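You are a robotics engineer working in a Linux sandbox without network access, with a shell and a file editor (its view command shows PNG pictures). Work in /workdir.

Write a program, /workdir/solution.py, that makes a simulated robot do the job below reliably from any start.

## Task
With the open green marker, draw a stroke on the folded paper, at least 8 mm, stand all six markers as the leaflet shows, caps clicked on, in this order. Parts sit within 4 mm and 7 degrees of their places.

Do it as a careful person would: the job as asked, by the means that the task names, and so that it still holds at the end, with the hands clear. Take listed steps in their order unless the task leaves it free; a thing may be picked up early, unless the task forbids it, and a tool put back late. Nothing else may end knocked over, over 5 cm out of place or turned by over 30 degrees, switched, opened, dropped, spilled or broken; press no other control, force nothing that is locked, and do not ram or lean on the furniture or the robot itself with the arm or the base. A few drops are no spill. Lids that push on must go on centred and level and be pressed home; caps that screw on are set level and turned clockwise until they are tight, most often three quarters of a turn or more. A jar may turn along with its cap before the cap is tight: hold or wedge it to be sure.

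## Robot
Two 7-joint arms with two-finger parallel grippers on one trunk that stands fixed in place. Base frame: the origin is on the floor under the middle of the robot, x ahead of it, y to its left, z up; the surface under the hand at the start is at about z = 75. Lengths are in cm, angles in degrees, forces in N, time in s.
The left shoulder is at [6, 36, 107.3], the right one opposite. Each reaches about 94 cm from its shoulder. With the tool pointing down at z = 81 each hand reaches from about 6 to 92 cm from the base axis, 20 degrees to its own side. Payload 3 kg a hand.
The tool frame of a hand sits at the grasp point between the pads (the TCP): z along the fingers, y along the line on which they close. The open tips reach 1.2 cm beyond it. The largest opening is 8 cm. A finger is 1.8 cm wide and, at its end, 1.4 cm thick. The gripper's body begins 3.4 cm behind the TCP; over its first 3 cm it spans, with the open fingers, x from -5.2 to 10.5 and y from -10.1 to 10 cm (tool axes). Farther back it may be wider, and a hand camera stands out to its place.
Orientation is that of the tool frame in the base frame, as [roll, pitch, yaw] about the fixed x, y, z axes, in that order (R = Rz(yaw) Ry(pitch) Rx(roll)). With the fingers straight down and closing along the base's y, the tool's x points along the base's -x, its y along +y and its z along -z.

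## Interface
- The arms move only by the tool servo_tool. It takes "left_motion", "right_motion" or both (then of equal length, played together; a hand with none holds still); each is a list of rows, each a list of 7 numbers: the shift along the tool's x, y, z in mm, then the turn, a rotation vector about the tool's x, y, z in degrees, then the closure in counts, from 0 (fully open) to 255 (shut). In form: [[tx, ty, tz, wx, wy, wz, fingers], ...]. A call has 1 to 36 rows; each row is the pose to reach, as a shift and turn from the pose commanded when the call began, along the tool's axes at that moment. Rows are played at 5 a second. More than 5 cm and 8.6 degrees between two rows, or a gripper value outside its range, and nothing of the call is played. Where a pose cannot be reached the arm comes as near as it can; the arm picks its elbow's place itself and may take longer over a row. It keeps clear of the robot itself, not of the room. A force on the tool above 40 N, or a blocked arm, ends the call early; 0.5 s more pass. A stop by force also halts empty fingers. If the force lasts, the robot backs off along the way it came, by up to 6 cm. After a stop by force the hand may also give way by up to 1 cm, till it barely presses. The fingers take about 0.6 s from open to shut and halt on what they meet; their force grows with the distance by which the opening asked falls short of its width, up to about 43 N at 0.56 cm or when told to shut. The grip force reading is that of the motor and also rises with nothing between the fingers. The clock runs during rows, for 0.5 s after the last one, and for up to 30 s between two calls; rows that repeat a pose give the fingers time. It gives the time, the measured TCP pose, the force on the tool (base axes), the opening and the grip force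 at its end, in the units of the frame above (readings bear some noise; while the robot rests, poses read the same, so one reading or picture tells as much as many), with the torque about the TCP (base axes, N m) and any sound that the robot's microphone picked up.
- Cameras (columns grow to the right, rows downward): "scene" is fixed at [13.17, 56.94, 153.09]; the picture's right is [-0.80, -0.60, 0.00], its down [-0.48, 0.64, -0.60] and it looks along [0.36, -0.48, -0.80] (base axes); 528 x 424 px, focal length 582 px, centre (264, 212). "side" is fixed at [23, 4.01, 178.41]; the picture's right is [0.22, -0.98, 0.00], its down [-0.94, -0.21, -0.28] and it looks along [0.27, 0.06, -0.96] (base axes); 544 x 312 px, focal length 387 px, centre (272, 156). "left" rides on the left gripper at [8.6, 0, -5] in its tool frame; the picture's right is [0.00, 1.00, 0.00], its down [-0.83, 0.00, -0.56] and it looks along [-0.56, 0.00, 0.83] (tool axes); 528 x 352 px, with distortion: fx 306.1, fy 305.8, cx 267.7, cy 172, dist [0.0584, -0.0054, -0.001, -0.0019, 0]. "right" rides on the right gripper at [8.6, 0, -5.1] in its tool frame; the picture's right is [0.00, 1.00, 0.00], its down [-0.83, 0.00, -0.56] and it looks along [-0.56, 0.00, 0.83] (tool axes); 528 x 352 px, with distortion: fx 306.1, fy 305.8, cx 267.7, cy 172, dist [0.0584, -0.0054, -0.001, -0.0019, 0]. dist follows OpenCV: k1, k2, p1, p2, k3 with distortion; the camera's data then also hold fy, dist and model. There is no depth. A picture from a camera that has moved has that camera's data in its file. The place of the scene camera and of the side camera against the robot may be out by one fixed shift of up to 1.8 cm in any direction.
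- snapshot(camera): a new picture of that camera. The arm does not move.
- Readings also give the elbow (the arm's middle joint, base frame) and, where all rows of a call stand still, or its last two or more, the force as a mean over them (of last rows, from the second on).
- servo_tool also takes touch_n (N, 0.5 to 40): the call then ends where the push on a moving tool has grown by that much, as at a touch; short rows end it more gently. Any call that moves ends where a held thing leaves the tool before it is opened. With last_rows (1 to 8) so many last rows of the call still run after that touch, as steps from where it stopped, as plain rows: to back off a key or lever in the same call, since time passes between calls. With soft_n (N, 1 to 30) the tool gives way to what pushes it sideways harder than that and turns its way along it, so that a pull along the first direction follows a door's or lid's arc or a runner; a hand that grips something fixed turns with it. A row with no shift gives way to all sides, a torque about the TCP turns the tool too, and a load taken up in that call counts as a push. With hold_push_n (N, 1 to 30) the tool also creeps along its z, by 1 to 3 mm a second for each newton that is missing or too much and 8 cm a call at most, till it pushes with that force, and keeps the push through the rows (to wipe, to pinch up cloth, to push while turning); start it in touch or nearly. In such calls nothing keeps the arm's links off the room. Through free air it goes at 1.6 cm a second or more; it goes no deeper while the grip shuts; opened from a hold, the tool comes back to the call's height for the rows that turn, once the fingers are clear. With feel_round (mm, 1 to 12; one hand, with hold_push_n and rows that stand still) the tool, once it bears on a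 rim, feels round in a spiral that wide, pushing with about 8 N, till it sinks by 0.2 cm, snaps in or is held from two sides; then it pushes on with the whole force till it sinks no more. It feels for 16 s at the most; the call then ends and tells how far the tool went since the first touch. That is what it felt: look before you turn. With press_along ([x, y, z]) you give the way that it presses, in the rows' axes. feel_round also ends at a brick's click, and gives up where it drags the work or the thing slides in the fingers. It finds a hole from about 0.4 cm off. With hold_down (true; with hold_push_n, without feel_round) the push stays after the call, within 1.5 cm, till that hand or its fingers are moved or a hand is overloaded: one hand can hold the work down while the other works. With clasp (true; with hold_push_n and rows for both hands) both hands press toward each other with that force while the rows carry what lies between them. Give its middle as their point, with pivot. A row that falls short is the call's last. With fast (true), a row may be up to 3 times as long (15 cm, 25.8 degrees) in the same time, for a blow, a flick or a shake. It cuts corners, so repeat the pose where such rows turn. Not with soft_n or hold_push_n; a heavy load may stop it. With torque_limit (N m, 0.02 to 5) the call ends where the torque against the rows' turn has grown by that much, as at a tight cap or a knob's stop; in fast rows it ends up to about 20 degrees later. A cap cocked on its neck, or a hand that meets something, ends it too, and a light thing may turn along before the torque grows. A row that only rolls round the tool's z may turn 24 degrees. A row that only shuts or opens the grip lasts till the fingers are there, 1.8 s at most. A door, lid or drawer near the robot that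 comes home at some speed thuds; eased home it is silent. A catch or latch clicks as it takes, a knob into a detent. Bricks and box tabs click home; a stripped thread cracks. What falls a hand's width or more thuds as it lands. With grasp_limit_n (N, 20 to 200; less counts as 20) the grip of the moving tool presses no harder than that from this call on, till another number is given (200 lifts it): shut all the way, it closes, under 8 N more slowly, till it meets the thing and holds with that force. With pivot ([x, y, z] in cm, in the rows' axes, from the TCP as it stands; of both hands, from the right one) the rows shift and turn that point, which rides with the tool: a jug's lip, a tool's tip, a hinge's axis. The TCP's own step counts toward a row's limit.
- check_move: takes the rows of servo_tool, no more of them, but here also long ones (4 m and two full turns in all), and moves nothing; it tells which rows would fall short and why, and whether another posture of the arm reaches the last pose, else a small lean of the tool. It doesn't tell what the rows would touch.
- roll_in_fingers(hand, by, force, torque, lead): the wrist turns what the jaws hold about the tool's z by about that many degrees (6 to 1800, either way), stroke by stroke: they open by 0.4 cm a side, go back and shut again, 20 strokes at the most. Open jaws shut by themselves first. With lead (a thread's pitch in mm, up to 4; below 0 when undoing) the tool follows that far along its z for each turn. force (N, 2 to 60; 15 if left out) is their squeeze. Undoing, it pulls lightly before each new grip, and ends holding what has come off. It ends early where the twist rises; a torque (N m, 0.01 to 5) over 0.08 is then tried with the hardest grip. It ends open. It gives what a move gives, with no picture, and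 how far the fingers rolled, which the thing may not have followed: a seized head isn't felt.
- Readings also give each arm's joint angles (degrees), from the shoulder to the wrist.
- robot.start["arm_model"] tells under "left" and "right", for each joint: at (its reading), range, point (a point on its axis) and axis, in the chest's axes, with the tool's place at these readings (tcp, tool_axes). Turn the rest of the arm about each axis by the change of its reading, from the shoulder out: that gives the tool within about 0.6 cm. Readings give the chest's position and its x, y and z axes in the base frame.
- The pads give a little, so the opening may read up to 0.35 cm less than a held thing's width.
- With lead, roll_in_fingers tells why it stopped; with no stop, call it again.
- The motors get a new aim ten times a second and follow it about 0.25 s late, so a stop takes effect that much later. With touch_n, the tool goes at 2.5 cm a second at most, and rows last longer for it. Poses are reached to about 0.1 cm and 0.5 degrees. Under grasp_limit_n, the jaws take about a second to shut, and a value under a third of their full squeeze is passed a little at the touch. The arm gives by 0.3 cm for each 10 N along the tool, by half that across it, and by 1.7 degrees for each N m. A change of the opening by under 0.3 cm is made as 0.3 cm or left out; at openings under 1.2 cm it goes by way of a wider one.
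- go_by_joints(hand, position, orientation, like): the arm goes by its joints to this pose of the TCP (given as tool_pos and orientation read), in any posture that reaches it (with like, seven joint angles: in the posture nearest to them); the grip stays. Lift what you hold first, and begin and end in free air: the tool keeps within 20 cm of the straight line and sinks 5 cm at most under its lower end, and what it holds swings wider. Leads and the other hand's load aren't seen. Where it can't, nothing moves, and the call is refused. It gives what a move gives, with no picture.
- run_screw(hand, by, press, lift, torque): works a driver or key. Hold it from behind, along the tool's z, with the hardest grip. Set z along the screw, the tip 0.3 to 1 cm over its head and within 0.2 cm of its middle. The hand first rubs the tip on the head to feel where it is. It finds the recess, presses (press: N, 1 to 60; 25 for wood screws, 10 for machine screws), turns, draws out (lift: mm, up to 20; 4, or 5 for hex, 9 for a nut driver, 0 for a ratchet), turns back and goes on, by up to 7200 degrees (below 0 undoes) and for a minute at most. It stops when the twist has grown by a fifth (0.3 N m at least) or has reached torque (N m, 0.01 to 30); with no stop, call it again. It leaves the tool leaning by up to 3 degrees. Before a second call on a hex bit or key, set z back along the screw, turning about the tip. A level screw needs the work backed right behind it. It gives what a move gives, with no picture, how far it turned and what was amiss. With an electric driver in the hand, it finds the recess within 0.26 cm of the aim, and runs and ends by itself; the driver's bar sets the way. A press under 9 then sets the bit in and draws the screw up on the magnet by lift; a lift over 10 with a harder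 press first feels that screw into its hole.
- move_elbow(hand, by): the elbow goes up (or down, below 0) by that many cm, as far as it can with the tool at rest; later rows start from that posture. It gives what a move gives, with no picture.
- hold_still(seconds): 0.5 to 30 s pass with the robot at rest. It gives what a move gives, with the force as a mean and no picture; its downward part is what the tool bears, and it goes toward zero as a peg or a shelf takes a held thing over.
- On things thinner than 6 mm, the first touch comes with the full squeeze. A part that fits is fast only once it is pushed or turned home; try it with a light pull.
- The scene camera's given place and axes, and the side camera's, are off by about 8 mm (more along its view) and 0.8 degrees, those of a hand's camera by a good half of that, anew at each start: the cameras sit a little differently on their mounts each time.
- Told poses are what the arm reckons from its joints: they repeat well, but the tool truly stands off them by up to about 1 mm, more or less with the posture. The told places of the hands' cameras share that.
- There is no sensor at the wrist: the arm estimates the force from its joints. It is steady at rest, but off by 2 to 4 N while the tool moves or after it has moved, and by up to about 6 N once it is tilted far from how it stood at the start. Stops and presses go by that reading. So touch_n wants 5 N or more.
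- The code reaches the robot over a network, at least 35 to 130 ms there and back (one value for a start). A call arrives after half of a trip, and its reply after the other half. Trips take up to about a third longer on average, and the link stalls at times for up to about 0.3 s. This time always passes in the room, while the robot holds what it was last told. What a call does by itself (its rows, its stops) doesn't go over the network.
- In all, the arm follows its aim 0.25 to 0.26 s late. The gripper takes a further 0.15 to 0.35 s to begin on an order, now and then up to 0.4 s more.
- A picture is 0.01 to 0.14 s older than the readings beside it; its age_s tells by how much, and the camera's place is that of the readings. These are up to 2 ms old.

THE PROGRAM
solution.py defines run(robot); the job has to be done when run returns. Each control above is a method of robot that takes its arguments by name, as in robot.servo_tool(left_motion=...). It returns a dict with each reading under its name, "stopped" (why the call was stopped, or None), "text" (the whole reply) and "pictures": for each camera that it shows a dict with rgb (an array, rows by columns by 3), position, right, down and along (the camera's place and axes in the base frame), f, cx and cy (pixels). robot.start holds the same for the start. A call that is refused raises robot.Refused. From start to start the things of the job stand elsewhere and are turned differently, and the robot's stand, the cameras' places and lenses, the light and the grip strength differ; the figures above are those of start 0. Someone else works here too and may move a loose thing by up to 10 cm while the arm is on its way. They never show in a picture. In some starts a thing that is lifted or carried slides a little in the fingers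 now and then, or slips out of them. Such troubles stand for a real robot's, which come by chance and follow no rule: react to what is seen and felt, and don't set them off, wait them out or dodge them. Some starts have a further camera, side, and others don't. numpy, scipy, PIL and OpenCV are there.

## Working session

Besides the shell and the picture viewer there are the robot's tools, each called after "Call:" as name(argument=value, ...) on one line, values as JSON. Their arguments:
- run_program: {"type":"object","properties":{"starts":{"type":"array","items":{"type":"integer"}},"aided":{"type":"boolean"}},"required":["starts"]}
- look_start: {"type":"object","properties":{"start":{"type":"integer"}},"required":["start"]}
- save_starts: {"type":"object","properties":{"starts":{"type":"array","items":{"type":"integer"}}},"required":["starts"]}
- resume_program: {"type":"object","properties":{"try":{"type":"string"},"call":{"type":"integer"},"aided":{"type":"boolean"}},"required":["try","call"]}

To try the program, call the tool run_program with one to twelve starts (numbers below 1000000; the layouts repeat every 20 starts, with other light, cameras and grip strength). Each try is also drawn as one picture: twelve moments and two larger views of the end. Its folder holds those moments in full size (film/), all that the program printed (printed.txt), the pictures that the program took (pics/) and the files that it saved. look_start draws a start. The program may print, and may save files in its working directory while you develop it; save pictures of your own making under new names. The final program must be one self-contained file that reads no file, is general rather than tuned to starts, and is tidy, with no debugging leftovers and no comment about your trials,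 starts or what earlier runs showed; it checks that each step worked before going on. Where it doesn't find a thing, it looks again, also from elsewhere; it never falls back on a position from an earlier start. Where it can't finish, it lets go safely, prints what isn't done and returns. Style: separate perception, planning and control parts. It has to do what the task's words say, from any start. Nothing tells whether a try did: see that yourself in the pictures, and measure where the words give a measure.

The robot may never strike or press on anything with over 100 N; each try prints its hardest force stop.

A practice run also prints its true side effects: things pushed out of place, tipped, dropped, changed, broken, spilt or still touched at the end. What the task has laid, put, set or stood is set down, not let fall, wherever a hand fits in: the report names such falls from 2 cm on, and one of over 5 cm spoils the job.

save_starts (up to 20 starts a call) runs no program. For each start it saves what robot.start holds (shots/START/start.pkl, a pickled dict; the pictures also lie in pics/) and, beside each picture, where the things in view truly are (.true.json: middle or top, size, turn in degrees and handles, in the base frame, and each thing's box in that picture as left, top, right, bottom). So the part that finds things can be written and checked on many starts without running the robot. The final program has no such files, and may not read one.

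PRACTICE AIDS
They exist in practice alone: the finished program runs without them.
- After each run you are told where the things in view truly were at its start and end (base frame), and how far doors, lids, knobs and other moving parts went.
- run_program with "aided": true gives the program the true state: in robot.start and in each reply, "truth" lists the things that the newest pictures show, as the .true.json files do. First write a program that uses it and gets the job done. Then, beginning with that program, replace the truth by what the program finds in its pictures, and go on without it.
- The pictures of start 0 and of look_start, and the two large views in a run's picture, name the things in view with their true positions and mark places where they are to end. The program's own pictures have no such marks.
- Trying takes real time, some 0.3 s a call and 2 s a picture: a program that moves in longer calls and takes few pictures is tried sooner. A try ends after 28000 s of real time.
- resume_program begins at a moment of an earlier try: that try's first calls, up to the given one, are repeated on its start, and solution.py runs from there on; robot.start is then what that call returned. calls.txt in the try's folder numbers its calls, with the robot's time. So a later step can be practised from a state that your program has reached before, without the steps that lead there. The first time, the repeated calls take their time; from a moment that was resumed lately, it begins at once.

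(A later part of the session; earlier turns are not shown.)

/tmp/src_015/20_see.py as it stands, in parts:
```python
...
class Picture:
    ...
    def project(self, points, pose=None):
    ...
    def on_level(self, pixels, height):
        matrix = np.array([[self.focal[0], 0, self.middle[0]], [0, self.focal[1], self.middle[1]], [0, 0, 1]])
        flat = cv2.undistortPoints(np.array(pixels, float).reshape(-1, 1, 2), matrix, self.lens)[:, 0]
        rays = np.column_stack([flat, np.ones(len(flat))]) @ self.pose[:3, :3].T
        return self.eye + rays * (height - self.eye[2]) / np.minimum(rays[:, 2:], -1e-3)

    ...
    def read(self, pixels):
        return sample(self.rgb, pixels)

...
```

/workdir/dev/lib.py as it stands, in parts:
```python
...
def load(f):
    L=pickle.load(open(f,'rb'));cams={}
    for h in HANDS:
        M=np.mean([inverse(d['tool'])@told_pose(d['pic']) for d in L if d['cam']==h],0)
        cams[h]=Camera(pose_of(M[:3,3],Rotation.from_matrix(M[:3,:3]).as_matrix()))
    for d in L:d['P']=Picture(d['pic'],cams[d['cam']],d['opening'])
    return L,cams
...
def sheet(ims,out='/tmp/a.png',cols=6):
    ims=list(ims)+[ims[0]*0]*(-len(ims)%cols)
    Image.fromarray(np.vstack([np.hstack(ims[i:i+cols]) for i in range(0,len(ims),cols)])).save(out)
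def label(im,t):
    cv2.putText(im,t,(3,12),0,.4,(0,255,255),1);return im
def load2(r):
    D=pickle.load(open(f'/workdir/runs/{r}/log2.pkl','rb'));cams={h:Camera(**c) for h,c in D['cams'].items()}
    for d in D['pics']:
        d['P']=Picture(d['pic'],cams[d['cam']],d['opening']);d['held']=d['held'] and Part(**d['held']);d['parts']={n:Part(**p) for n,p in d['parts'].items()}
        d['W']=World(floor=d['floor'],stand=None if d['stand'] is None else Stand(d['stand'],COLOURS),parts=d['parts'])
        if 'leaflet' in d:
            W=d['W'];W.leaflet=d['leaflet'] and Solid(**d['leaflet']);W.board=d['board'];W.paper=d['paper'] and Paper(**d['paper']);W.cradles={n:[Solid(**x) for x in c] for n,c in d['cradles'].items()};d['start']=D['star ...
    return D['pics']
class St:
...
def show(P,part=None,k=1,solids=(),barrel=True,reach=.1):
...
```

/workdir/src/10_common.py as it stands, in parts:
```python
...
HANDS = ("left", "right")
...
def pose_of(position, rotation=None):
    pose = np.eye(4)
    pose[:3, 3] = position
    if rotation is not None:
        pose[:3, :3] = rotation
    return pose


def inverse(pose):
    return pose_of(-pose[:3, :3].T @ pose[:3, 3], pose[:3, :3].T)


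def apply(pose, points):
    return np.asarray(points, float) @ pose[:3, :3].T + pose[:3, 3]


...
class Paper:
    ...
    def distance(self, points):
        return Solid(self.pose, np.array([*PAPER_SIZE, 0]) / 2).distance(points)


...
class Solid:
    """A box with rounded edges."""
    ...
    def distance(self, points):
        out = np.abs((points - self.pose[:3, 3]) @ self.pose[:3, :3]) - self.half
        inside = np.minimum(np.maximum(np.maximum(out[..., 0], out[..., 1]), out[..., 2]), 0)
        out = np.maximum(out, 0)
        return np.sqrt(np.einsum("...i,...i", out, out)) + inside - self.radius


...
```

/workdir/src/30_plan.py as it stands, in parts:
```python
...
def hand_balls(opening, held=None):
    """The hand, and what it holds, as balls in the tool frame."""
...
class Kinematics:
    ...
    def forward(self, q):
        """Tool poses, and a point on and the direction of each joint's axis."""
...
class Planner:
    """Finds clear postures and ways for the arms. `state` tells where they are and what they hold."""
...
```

View /tmp/a.png

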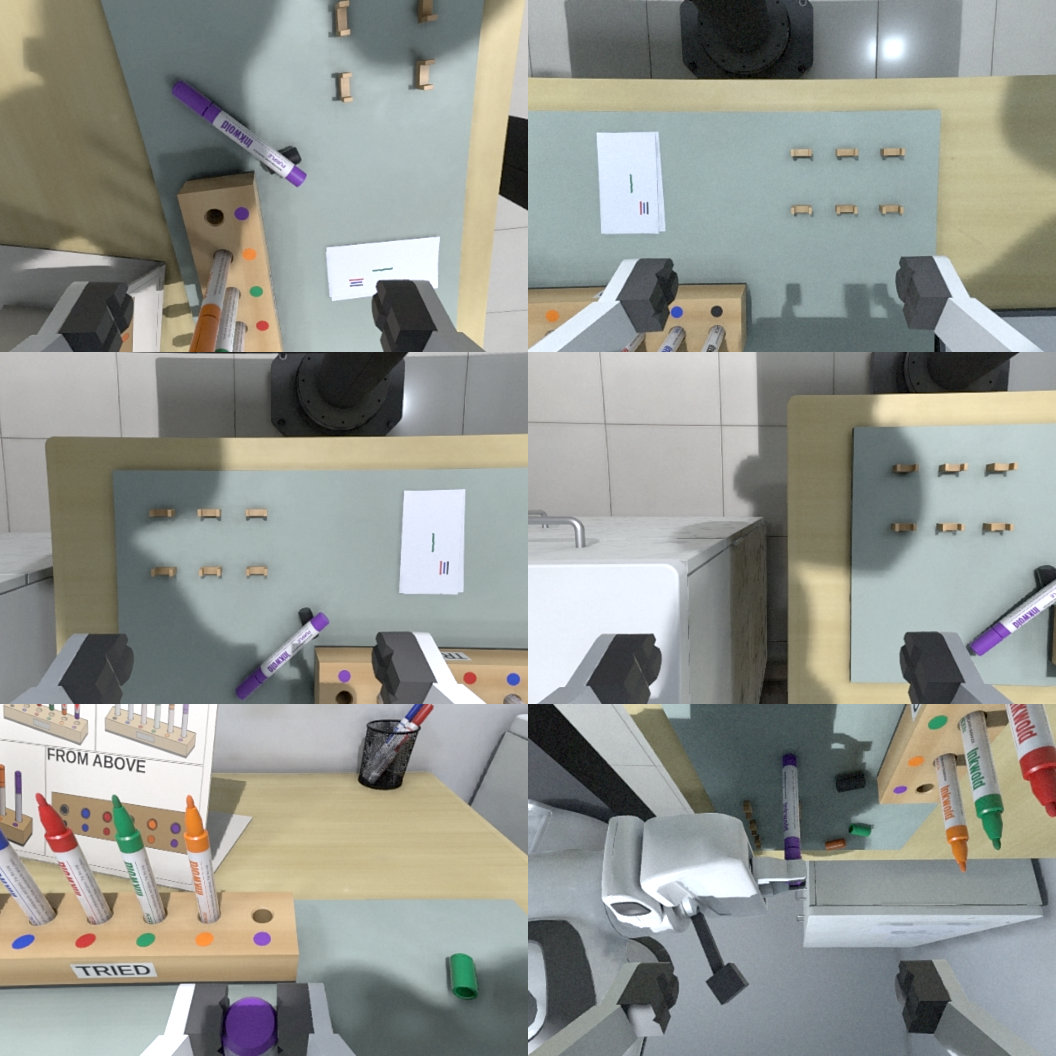

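```bash
cd /workdir && cat > /tmp/a.py <<'E'
exec(open('/workdir/dev/lib.py').read())
L=load2('018_start58');W=L[290]['W'];B=inverse(W.board)
print('phantom',apply(B,L[290]['parts']['black cap'].centre) if 'black cap' in L[290]['parts'] else None)
P=L[290]['P']
for n,px,h in (('board corner',(326,74),75.9),('board far corner',(323,330),75.9),('table corner',(262,44),75)):print(n,apply(B,P.on_level(np.array(px,float),h)[0]))
P=L[288]['P'];print('left board corner',apply(B,P.on_level(np.array((412,111.)),75.9)[0]))
ims=[show(L[i]['P']) for i in (290,291)]
sheet(ims,'/tmp/b.png',cols=2)
ims=[]
for k in range(20):
    f=glob.glob(f'/workdir/shots/{k}/pics/*right.png')[0];im=np.array(Image.open(f).convert('RGB')).astype(float);im=(255*(im/np.percentile(im,99)).clip(0,1)**.7).astype('uint8')
    ims.append(label(cv2.resize(im,(300,200),interpolation=cv2.INTER_AREA),str(k)))
sheet(ims,cols=5)
E
python3 /tmp/a.py; sed -n '/^class Picture/,/^def /p' src/20_see.py | head -70;  sed -n '/^class Camera/,/^class Picture/p' src/20_see.py
```

```text
phantom [ -3.75 -45.24   1.65]
board corner [-15.88 -37.95  -0.02]
board far corner [ 16.11 -37.94  -0.02]
table corner [-19.62 -45.6   -0.92]
left board corner [-15.89  37.83  -0.02]
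class Picture:
    def __init__(self, data, camera, opening):
        self.camera = camera
        self.told = told_pose(data)
        self.opening = opening
        self.rgb = np.asarray(data["rgb"], np.float32)
        self.focal = np.array([data["f"], data.get("fy", data["f"])])
        self.middle = np.array([data["cx"], data["cy"]])
        self.lens = np.array(data.get("dist", np.zeros(5)), float)

    @property
    def pose(self):
        return self.told @ self.camera.fix

    @property
    def eye(self):
        return self.pose[:3, 3]

    @property
    def tool(self):
        return self.told @ inverse(self.camera.mount)

    def project(self, points, pose=None):
        local = apply(inverse(self.pose if pose is None else pose), points)
        flat = np.clip(local[..., :2] / np.maximum(local[..., 2:], 1e-3), -2, 2)
        x, y = flat[..., 0], flat[..., 1]
        k1, k2, p1, p2, k3 = self.lens
        r2 = x * x + y * y
        gain = 1 + r2 * (k1 + r2 * (k2 + r2 * k3))
        bent = np.stack([x * gain + 2 * p1 * x * y + p2 * (r2 + 2 * x * x),
                         y * gain + p1 * (r2 + 2 * y * y) + 2 * p2 * x * y], -1)
        return bent * self.focal + self.middle

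    def on_level(self, pixels, height):
        matrix = np.array([[self.focal[0], 0, self.middle[0]], [0, self.focal[1], self.middle[1]], [0, 0, 1]])
        flat = cv2.undistortPoints(np.array(pixels, float).reshape(-1, 1, 2), matrix, self.lens)[:, 0]
        rays = np.column_stack([flat, np.ones(len(flat))]) @ self.pose[:3, :3].T
        return self.eye + rays * (height - self.eye[2]) / np.minimum(rays[:, 2:], -1e-3)

    def scale(self, point):
        """Pixels to a cm at that point."""
        return self.focal[0] / max(2.0, (point - self.eye) @ self.pose[:3, 2])

    def read(self, pixels):
        return sample(self.rgb, pixels)

    def shows(self, points, solids=(), border=4):
        pixels = self.project(points)
        inside = ((pixels > border) & (pixels < np.array(self.rgb.shape[1::-1]) - border)).all(-1)
        return inside & in_sight(self.eye, points, hand_outline(self.tool, self.opening) + list(solids))

    def likeness(self, rgb, colour):
        """From 0 to 1: how much these pixel values look like a colour other than black."""
        ideal, onset = CHROMA[colour]
        chroma = chroma_of(rgb) - self.camera.cast
        along = chroma @ unit(ideal)
        off = np.abs(chroma @ unit([-ideal[1], ideal[0]])) / np.maximum(along, 0.05)
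        return ramp(along / norm(ideal), onset, onset + 0.18) * ramp(off, 0.55, 0.38)


def in_sight(eye, points, solids):
class Camera:
    """A hand camera: its told place on the tool, the error of that place, and its colour cast."""
    mount: np.ndarray
    fix: np.ndarray = field(default_factory=lambda: np.eye(4))
    cast: np.ndarray = field(default_factory=lambda: np.zeros(2))

    def tool_for_view(self, target, distance, yaw, slant):
        """The tool pose that looks at the target toward yaw, slanted from straight down."""
        along = self.mount[:3, 2]
        rotation = tool_rotation(yaw, slant - np.degrees(np.arctan2(-along[0], along[2])))
        return pose_of(target - rotation @ (distance * along + self.mount[:3, 3]), rotation)


def told_pose(data):
    axes = np.column_stack([data["right"], data["down"], data["along"]])
    return pose_of(data["position"], Rotation.from_matrix(axes).as_matrix())


def hand_outline(tool, opening):
    """The fingers and the palm, as far as they hide things from a camera."""
    found = [Solid(tool @ pose_of([0, 0, -7.8]), np.array([2.2, 10.3, 4.2]), 0.15)]
    for side in (-1, 1):
        found.append(Solid(tool @ pose_of([0, side * (opening / 2 + 0.8), 0.1]), np.array([0.9, 0.7, 1.0]), 0.14))
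        found.append(Solid(tool @ pose_of([0, side * (opening / 2 + 1.8), -2.3]), np.array([1.1, 0.9, 1.4]), 0.14))
    return found


class Picture:
```

View /tmp/a.png

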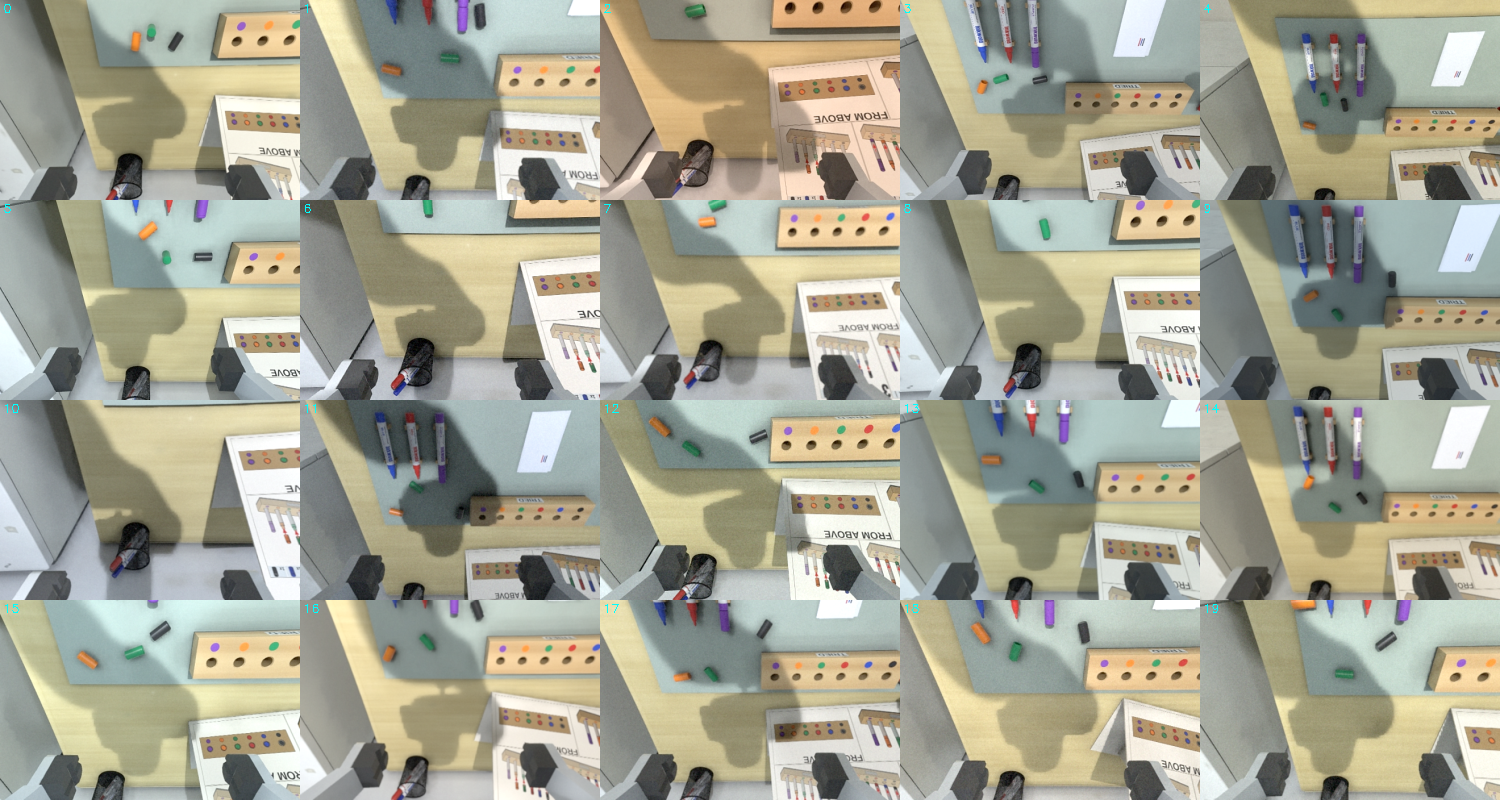

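View /tmp/b.png

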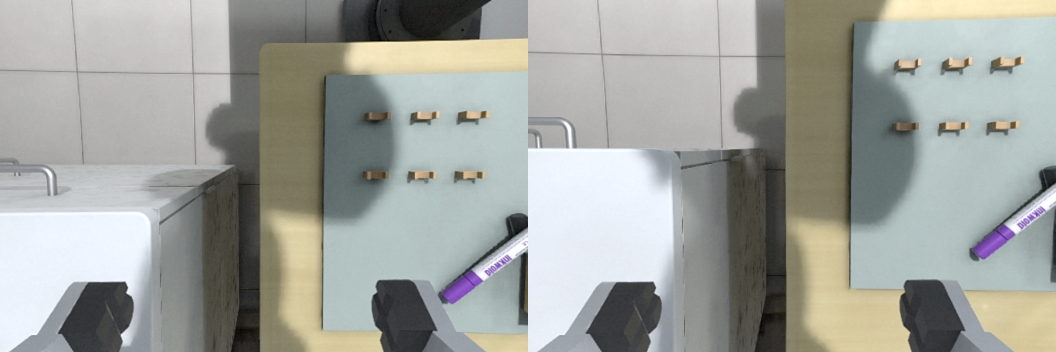

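```bash
cd /workdir && cat > /tmp/a.py <<'E'
exec(open('/workdir/dev/lib.py').read())
L=load2('018_start58');W=L[290]['W'];B=inverse(W.board)
r=least_squares(lambda x:np.concatenate([L[290]['P'].project(x)-(159,211),L[291]['P'].project(x)-(153,149)]),[50,-58,90]);print(r.x,r.fun,apply(B,r.x));C=apply(B,r.x)
print('foot',apply(B,L[290]['P'].on_level(np.array([236.,166]),0)[0]))
def body(pl,h,q):
    tools,points,axes=pl.arms[h].forward(q);sh=hand_balls(8)
    elbow,wrist=points[0,3],points[0,4];back=axes[0,4]*np.sign(axes[0,4]@(elbow-wrist))
    c=np.array([elbow,wrist+28*back,wrist+19*back,wrist]+[wrist+k*back+s*axes[0,5] for k in (0,9) for s in (-7.5,7.5)])
    return np.vstack([c,apply(tools[0],sh[:,:3])]),np.r_[[12,8,9,7,6.5,6.5,6,6],sh[:,3]]
for r in sorted(glob.glob('/workdir/runs/013*')+glob.glob('/workdir/runs/018*')):
    L=load2(r.split('/')[-1]);W=L[-1]['W'];pl=Planner(L[0]['start'],W,St());cab=Solid(W.board@pose_of(C+[30,-30,-50]),np.array([30,30,50.]));o=[];ext=[]
    for i,d in enumerate(L):
        for h in HANDS:
            c,rad=body(pl,h,d['joints'][h]);o.append(((cab.distance(c)-rad).min().round(1),i,d['name'][-22:]));b=apply(inverse(W.board),c)
            low=b[:,2]-rad<15
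            ext.append([(b[:,0]+rad).max(),(b[:,0]+rad)[low].max(initial=0),(b[:,1]+rad)[low].max(initial=0),(-b[:,1]+rad)[low].max(initial=0),(-b[:,1]+rad).max()])
    print(r[-13:],W.board[:2,3].round(),float(min(o)[0]),min(o)[1:],'xmax, low: xmax ymax -ymin, -ymin',np.max(ext,0).round())
E
python3 /tmp/a.py; python3 - <<'E'
import json,glob
seen={}
for k in range(20):
    T={}
    for f in glob.glob(f'/workdir/shots/{k}/pics/*.true.json'):
        J=json.load(open(f));J=J if isinstance(J,list) else J.get('things',J)
        for t in J:T[t['name']]=t
    b=T['marker stand']['centre']
    for n,t in T.items():
        if n.split()[0] not in('open','loose','capped'):
            c=t.get('centre') or t.get('top');seen.setdefault(n,[]).append((round(c[0]-b[0]+9),round(c[1]-b[1]),round(c[2]),t.get('size')))
for n,v in seen.items():print(n,len(v),v[:2])
E
```

```text
[ 47.44 -59.01  85.32] [ 0.85 -0.1  -0.82  0.11] [ -1.31 -55.     9.39]
foot [ -0.05 -56.49 -75.92]
013_start1019 [59.  1.] 3.1 (91, 'nspect/orient_cap/view') xmax, low: xmax ymax -ymin, -ymin [31. 27. 50. 52. 63.]
013_start1132 [54.  1.] 1.7 (92, 'etch/find/inspect/view') xmax, low: xmax ymax -ymin, -ymin [37. 34. 50. 59. 65.]
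/013_start120 [49.  1.] 6.1 (81, 'etch/find/inspect/view') xmax, low: xmax ymax -ymin, -ymin [37. 29. 54. 55. 59.]
013_start1255 [44. -4.] 3.5 (90, 'etch/find/inspect/view') xmax, low: xmax ymax -ymin, -ymin [40. 36. 50. 54. 60.]
/013_start241 [49. -9.] 4.9 (92, 'nspect/orient_cap/view') xmax, low: xmax ymax -ymin, -ymin [40. 36. 50. 50. 55.]
/013_start362 [49. -4.] 0.5 (90, 'etch/find/inspect/view') xmax, low: xmax ymax -ymin, -ymin [40. 36. 50. 64. 68.]
/013_start488 [49.  1.] 4.9 (79, 'etch/find/inspect/view') xmax, low: xmax ymax -ymin, -ymin [36. 32. 50. 56. 63.]
/013_start509 [64. -4.] 5.8 (83, 'etch/find/inspect/view') xmax, low: xmax ymax -ymin, -ymin [26. 25. 50. 54. 58.]
/013_start630 [44.  1.] 3.4 (92, 'nspect/orient_cap/view') xmax, low: xmax ymax -ymin, -ymin [35. 31. 50. 52. 59.]
/013_start754 [59.  1.] 5.2 (84, 'etch/find/inspect/view') xmax, low: xmax ymax -ymin, -ymin [30. 26. 54. 57. 59.]
/013_start876 [54. -9.] 7.8 (42, 'etch/find/inspect/view') xmax, low: xmax ymax -ymin, -ymin [36. 33. 55. 50. 52.]
/013_start998 [49. -4.] 2.2 (90, 'etch/find/inspect/view') xmax, low: xmax ymax -ymin, -ymin [36. 33. 50. 60. 63.]
s/018_start24 [64. -4.] 3.4 (101, 'find/find/inspect/view') xmax, low: xmax ymax -ymin, -ymin [25. 24. 54. 60. 62.]
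s/018_start33 [49. -4.] 25.2 (21, 'find/find/inspect/view') xmax, low: xmax ymax -ymin, -ymin [26.  7. 48. 10. 54.]
s/018_start40 [49.  1.] 7.8 (74, 'find/find/inspect/view') xmax, low: xmax ymax -ymin, -ymin [32. 28. 54. 50. 59.]
s/018_start42 [49. -4.] 0.3 (137, 'find/find/inspect/view') xmax, low: xmax ymax -ymin, -ymin [40. 36. 50. 64. 68.]
s/018_start45 [59.  1.] 7.6 (49, 'find/find/inspect/view') xmax, low: xmax ymax -ymin, -ymin [31. 28. 50. 50. 59.]
s/018_start47 [59.  6.] 7.7 (48, 'find/find/inspect/view') xmax, low: xmax ymax -ymin, -ymin [31. 24. 50. 50. 64.]
s/018_start51 [64. -4.] 6.1 (135, 'nspect/orient_cap/view') xmax, low: xmax ymax -ymin, -ymin [28. 27. 50. 52. 59.]
s/018_start58 [49. -4.] 2.2 (149, 'find/find/inspect/view') xmax, low: xmax ymax -ymin, -ymin [44. 33. 77. 60. 63.]
folded paper 20 [(-7, 0, 76, None), (-7, 0, 76, None)]
marker stand 20 [(9, 0, 78, [28.0, 7.0, 4.2]), (9, 0, 78, [28.0, 7.0, 4.2])]
trying board 18 [(0, 0, 76, [76.0, 32.0, 2.6]), (0, 0, 76, [76.0, 32.0, 2.6])]
marker stand leaflet 12 [(31, 7, 88, [42.0, 19.3, 26.5]), (30, 8, 88, [42.0, 19.3, 26.5])]
small whiteboard 8 [(20, 54, 75, [30.0, 21.0, 0.8]), (20, 54, 75, [30.0, 21.0, 0.8])]
marker cap 2 [(51, -38, 87, [1.6, 1.7, 3.4]), (51, -38, 87, [1.6, 1.7, 3.4])]
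```

```bash
cd /workdir && awk '$1>=124' runs/018_start33/debug.txt | grep -e take -e REF -e FAULT -e hold| cut -c1-200 | uniq -f3 | head -24; echo; awk '$1>=130 && $1<260' runs/018_start51/debug.txt | grep -v -e fit_ -e '  own' | cut -c1-200 | head -50; grep -e "FAULT paper" -e " pen " runs/018_start4[2057]/debug.txt | cut -c6-120
python3 - <<'E'
import re,glob,collections,numpy as np
S=collections.defaultdict(list)
for f in glob.glob('/workdir/runs/01[35]*/debug.txt'):
    T=open(f).read().split('\n')
    for a,b in zip(T,T[1:]):
        m=re.search(r'fit_held (\S+)',a);n=re.search(r'(own|side) <(\w+ \w+)',b)
        if m and n:S[n[1],n[2]].append(float(m[1]))
for k in sorted(S):print(*k,np.percentile(S[k],[0,10,50]).round(2),end=' | ')
E
```

```text
 125  185.5 p30 FAULT part green marker [ 0.41 -3.97  0.  ]
 125  185.5 p30 > take <green marker [36.61 21.94 76.63] [1.0, -0.004, 0.001]> left G(<green marker [-3.82  0.    1.07] [-0.996, -0.0, 0.087]> open 3.3 cost 4.4)
 130  196.7 p31 SETBACK take the green marker is no longer where it was
 141  212.5 p34 > take <green marker [36.2  25.89 76.68] [1.0, -0.003, 0.001]> left G(<green marker [3.94 0.   0.33] [0.996, -0.0, -0.087]> open 3.3 cost 4.6)
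 144  219.3 p34 REFUSED go_by_joints it found no way there; nothing moved
 157  227.4 p34 SETBACK take there is no way to the green marker
 168  241.6 p37 > take <green marker [36.18 25.88 76.65] [1.0, -0.003, 0.001]> left G(<green marker [3.95 0.   0.36] [0.996, -0.0, -0.087]> open 3.3 cost 8.5)
 169  245.3 p37 SETBACK take there is no way to the green marker
 179  256.8 p40 > take <green marker [36.2  25.89 76.66] [1.0, -0.003, 0.002]> left G(<green marker [3.94 0.   0.36] [0.996, -0.0, -0.087]> open 3.3 cost 12.5)
 180  261.3 p40 SETBACK take there is no way to the green marker
 190  272.0 p43 > take <green marker [36.19 25.89 76.67] [1.0, -0.003, 0.002]> left G(<green marker [3.94 0.   0.35] [0.996, -0.0, -0.087]> open 3.3 cost 16.5)
 191  275.8 p43 SETBACK take there is no way to the green marker
 201  286.1 p46 > take <green marker [36.19 25.89 76.67] [1.0, -0.003, 0.002]> left G(<green marker [3.94 0.   0.34] [0.996, 0.0, -0.087]> open 3.3 cost 20.5)
 202  289.8 p46 SETBACK take there is no way to the green marker
 212  301.9 p49 > take <green marker [36.19 25.89 76.61] [1.0, -0.003, 0.002]> left G(<green marker [3.9  0.   0.68] [1.0, -0.0, -0.0]> open 3.3 cost 24.7)
 223  321.9 p51 hold green marker [ 3.91 -0.    0.69] lean -0.4 side -0.0 w 1.47 err [ 0.06  0.02 -0.06] tilt 89.8/90 yaw -0/0.0
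 225  324.8 p51 REFUSED go_by_joints it found no way there; nothing moved
 229  328.7 p51 FAULT drop <green marker [30.48 17.3  83.44] [-0.639, -0.754, -0.152]>

 133  208.2 p31 inspect <green marker [50.92 25.93 76.99] [1.0, -0.003, 0.02]> -> <green marker [50.84 25.89 76.6 ] [1.0, -0.011, 0.001]> err [-0.06 -0.01 -0.1 ] tilt 89.9/90 yaw -1/-1.0
 133  208.2 p31 > take <green marker [50.84 25.89 76.6 ] [1.0, -0.011, 0.001]> left G(<green marker [2.03 0.   0.36] [0.974, 0.0, -0.225]> open 3.3 cost 3.7)
 137  217.8 p32 pre green marker [-0.09 -0.01  0.01] 0.84
 140  223.9 p32 gripped <green marker [2.05 0.   0.4 ] [0.974, 0.0, -0.228]> 1.48
 143  226.9 p33 hold green marker [1.91 0.03 0.42] lean 12.9 side 0.3 w 1.48 err [-0.2  -0.07 -0.13] tilt 90.2/90 yaw -1/-1.0
 146  233.3 p33 > find_paper right
 149  237.5 p34     stand_change [-0.01 -0.01 -0.   -0.07]
 149  237.5 p34 FAULT paper [ 3.89 -4.09  0.  ]
 154  246.2 p35 hold green marker [1.91 0.03 0.42] lean 12.9 side 0.3 w 1.46 err [-0.21 -0.04  0.01] tilt 108.9/109 yaw 0/-17.0
 154  246.2 p35     is_paper False
 154  246.2 p35 SETBACK draw the paper is no longer where it was
 155  248.6 p35 > draw green
 158  253.9 p35 > find_paper right
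 161  258.0 p36     stand_change [ 0.   -0.01  0.   -0.09]
 164  264.2 p36 FAULT drop <green marker [54.75  0.52 83.54] [0.891, 0.004, -0.454]>
 165  266.4 p36   .. servo_tool heard: thud
 166  267.8 p36 SETBACK draw fault
 168  271.0 p36 > draw green
 168  271.0 p36 > find green marker
 177  284.7 p39 inspect <green marker [54.44  0.63 76.68] [1.0, 0.007, 0.003]> -> <green marker [54.45  0.62 76.65] [1.0, 0.007, 0.008]> err [-0.05 -0.08 -0.05] tilt 89.6/90 yaw 0/0.0
 177  284.7 p39 > take <green marker [54.45  0.62 76.65] [1.0, 0.007, 0.008]> left G(<green marker [-0.53  0.    0.85] [0.996, -0.0, -0.087]> open 3.3 cost 0.1)
 181  293.1 p40 pre green marker [-0.04  0.01  0.02] 0.82
 187  302.7 p40 gripped <green marker [-0.48  0.    0.83] [0.996, 0.0, -0.084]> 1.46
 190  305.8 p41 hold green marker [-0.48  0.    0.83] lean 4.8 side 0.0 w 1.46 err [ 0.03  0.   -0.05] tilt 89.5/90 yaw 0/0.0
 191  308.8 p41 FAULT drop <green marker [54.46 22.9  82.15] [1.0, 0.005, 0.006]>
 193  313.1 p41 SETBACK draw fault
 195  316.2 p41 > draw green
 195  316.2 p41 > find green marker
 204  330.4 p44 inspect <green marker [54.3  25.74 76.71] [0.999, -0.048, 0.016]> -> <green marker [54.31 25.75 76.63] [0.999, -0.047, 0.004]> err [ 0.01 -0.05 -0.07] tilt 89.8/90 yaw -3/-3.0
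 204  330.4 p44 > make_room <green marker [54.31 25.75 76.63] [0.999, -0.047, 0.004]>
 214  355.8 p44 > find green marker
 223  366.2 p47 inspect <green marker [47.95 26.09 76.7 ] [0.997, -0.073, 0.006]> -> <green marker [47.86 26.13 76.59] [0.972, -0.073, 0.223]> err [-0.04  0.03 -0.11] tilt 77.1/77 yaw -4/1.0
 223  366.2 p47 > take <green marker [47.86 26.13 76.59] [0.972, -0.073, 0.223]> left G(<green marker [-0.6   0.    0.05] [0.996, 0.0, -0.087]> open 3.3 cost 0.4)
 228  374.8 p48 pre green marker [-0.03 -0.03  0.03] 0.73
 229  378.1 p48   .. servo_tool stopped in row 13 (left hand): the force on the tool changed by as much as was asked; the commanded pose now lies on the row's line, as far along as the tool got
 229  378.1 p48 SETBACK take the left hand met something on its way
 231  381.7 p48 > draw green
 231  381.7 p48 > find green marker
 240  393.6 p51 inspect <green marker [47.97 26.08 76.71] [0.997, -0.075, 0.013]> -> <green marker [47.86 26.14 76.61] [0.971, -0.07, 0.227]> err [-0.04  0.04 -0.09] tilt 76.9/77 yaw -4/1.0
 240  393.6 p51 > take <green marker [47.86 26.14 76.61] [0.971, -0.07, 0.227]> left G(<green marker [ 1.85  0.   -0.27] [0.974, 0.0, -0.225]> open 3.3 cost 3.6)
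 244  402.7 p52 pre green marker [-0.05 -0.06  0.02] 0.81
 248  410.0 p52 gripped <green marker [ 1.85  0.   -0.26] [0.974, -0.0, -0.227]> 1.48
 251  413.0 p53 hold green marker [ 1.85  0.   -0.26] lean 13.1 side -0.0 w 1.48 err [-0.07 -0.07 -0.11] tilt 76.9/77 yaw -4/1.0
 254  418.9 p53 > find_paper right
 257  423.2 p54     stand_change [ 0.01 -0.01  0.   -0.1 ]
018_start40/debug.txt:  89  124.6 p25 FAULT paper [ 4.25 -2.56  0.  ]
018_start40/debug.txt: 114  171.8 p28 pen 27 [43.09  0.96 75.94] [0.1 0.3 2.4]
018_start40/debug.txt: 115  175.1 p28 pen [40.92  1.01 75.9 ] [0.5 1.9 0.4]
018_start42/debug.txt:  95  133.5 p25 FAULT paper [ 7.43 -3.33  0.  ]
018_start42/debug.txt: 141  217.5 p32 pen 27 [43.08 -3.89 76.17] [-3.8  1.2  6.3]
018_start42/debug.txt: 142  220.7 p32 pen [40.93 -3.92 75.96] [-1.4 -0.8  1.7]
018_start45/debug.txt:  89  124.8 p24 FAULT paper [4.55 3.72 0.  ]
018_start45/debug.txt: 118  171.5 p27 pen 27 [52.96  1.16 75.95] [-4.5 -1.6  6.5]
018_start45/debug.txt: 119  174.6 p27 pen [50.77  1.2  75.85] [-1.8 -2.   2.1]
018_start47/debug.txt: 103  147.2 p28 FAULT paper [ 4.2  -2.95  0.  ]
018_start47/debug.txt: 126  189.2 p31 pen 27 [53.02  5.96 75.91] [-1.2 -1.2  1.2]
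018_start47/debug.txt: 127  192.4 p31 pen [50.76  5.98 75.92] [ 0.1 -0.5 -1.1]
own black cap [0.2  0.43 0.59] | own black marker [0.4  0.49 0.69] | own blue cap [0.63 0.72 0.86] | own blue marker [0.74 0.84 0.94] | own green cap [0.53 0.67 0.84] | own green marker [0.63 0.77 0.85] | own orange cap [0.55 0.62 0.8 ] | own orange marker [0.7 0.8 0.9] | own purple marker [0.8  0.86 0.94] | own red cap [0.   0.68 0.86] | own red marker [0.73 0.82 0.9 ] | side black cap [0.83 0.86 0.93] | side black marker [0.77 0.82 0.9 ] | side blue cap [0.81 0.91 0.97] | side blue marker [0.82 0.87 0.94] | side green cap [0.64 0.77 0.79] | side green marker [0.89 0.9  0.92] | side orange cap [0.61 0.67 0.88] | side orange marker [0.89 0.91 0.95] | side purple marker [0.88 0.89 0.94] | side red cap [0.63 0.69 0.82] | side red marker [0.87 0.93 0.95] | 
```

```bash
cd /workdir && awk '$1>=257 && $1<340' runs/018_start51/debug.txt | grep -v -e fit_ -e ' hold' | cut -c1-170 | head -34; cat > /tmp/a.py <<'E'
exec(open('/workdir/dev/lib.py').read())
L=load2('018_start51')
I=[i for i,d in enumerate(L) if d['name'].endswith('draw/check_hold') and i>53];print(I)
sheet([show(L[i]['P']) for i in (I[1],I[3],I[-2],I[-1])],cols=2)
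E
python3 /tmp/a.py
```

```text
 257  423.2 p54     stand_change [ 0.01 -0.01  0.   -0.1 ]
 262  431.7 p55   own <green marker [ 1.91 -0.01 -0.11] [0.99, 0.002, -0.142]> 0.19 True
 262  431.7 p55     is_paper True
 267  444.2 p55 pen 23 [58.05 -3.93 75.97] [-0.6  0.8  2.9]
 268  447.3 p55 pen [55.82 -3.87 75.88] [ 1.1 -0.8  0.4]
 272  455.8 p56   own <green marker [ 1.89 -0.02 -0.13] [0.988, 0.002, -0.154]> 0.03 False
 272  455.8 p56     stroke_length 1.04
 272  455.8 p56     is_paper True
 278  469.8 p56 pen 23 [58.07 -3.93 75.79] [ 0.7 -0.7  2.8]
 279  473.0 p56 pen [55.82 -3.91 75.73] [ 0.6 -0.1 -0.3]
 283  481.4 p57   own <green marker [ 1.89 -0.01 -0.17] [0.985, 0.003, -0.174]> 0.05 False
 283  481.4 p57     stroke_length 1.00
 283  481.4 p57     is_paper True
 288  494.5 p57 pen 23 [58.1  -3.89 75.61] [-0.2  1.1  1.5]
 289  497.7 p57 pen [55.85 -3.86 75.55] [0.8 0.5 0.2]
 294  507.3 p58   own <green marker [ 1.89 -0.01 -0.21] [0.98, 0.003, -0.198]> 0.08 False
 294  507.3 p58     stroke_length 0.96
 294  507.3 p58 SETBACK draw the marker left no stroke
 295  509.8 p58 > draw green
 295  509.8 p58 > lay_down left
 301  521.5 p58 > find green marker
 310  534.0 p61 inspect <green marker [53.01  6.   76.66] [1.0, -0.001, 0.011]> -> <green marker [53.01  5.99 76.63] [1.0, -0.004, 0.005]> err [ 0.01 -0.01 -0.07] tilt 89
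 310  534.0 p61 > take <green marker [53.01  5.99 76.63] [1.0, -0.004, 0.005]> left G(<green marker [-0.54  0.    0.72] [0.996, -0.0, -0.087]> open 3.3 cost 0.1)
 314  542.2 p62 pre green marker [-0.05 -0.02  0.03] 0.85
 320  551.8 p62 gripped <green marker [-0.48 -0.    0.73] [0.996, 0.0, -0.092]> 1.48
 323  554.8 p63   own <green marker [-0.64  0.    0.72] [0.998, 0.002, -0.068]> 0.07 False
 326  562.4 p63 > find_paper right
 329  566.4 p64     stand_change [ 0.01 -0.    0.   -0.07]
 334  574.7 p65   own <green marker [-0.39  0.01  0.73] [0.992, 0.001, -0.127]> 0.04 False
 334  574.7 p65     is_paper True
[55, 56, 57, 58, 65, 66]
```

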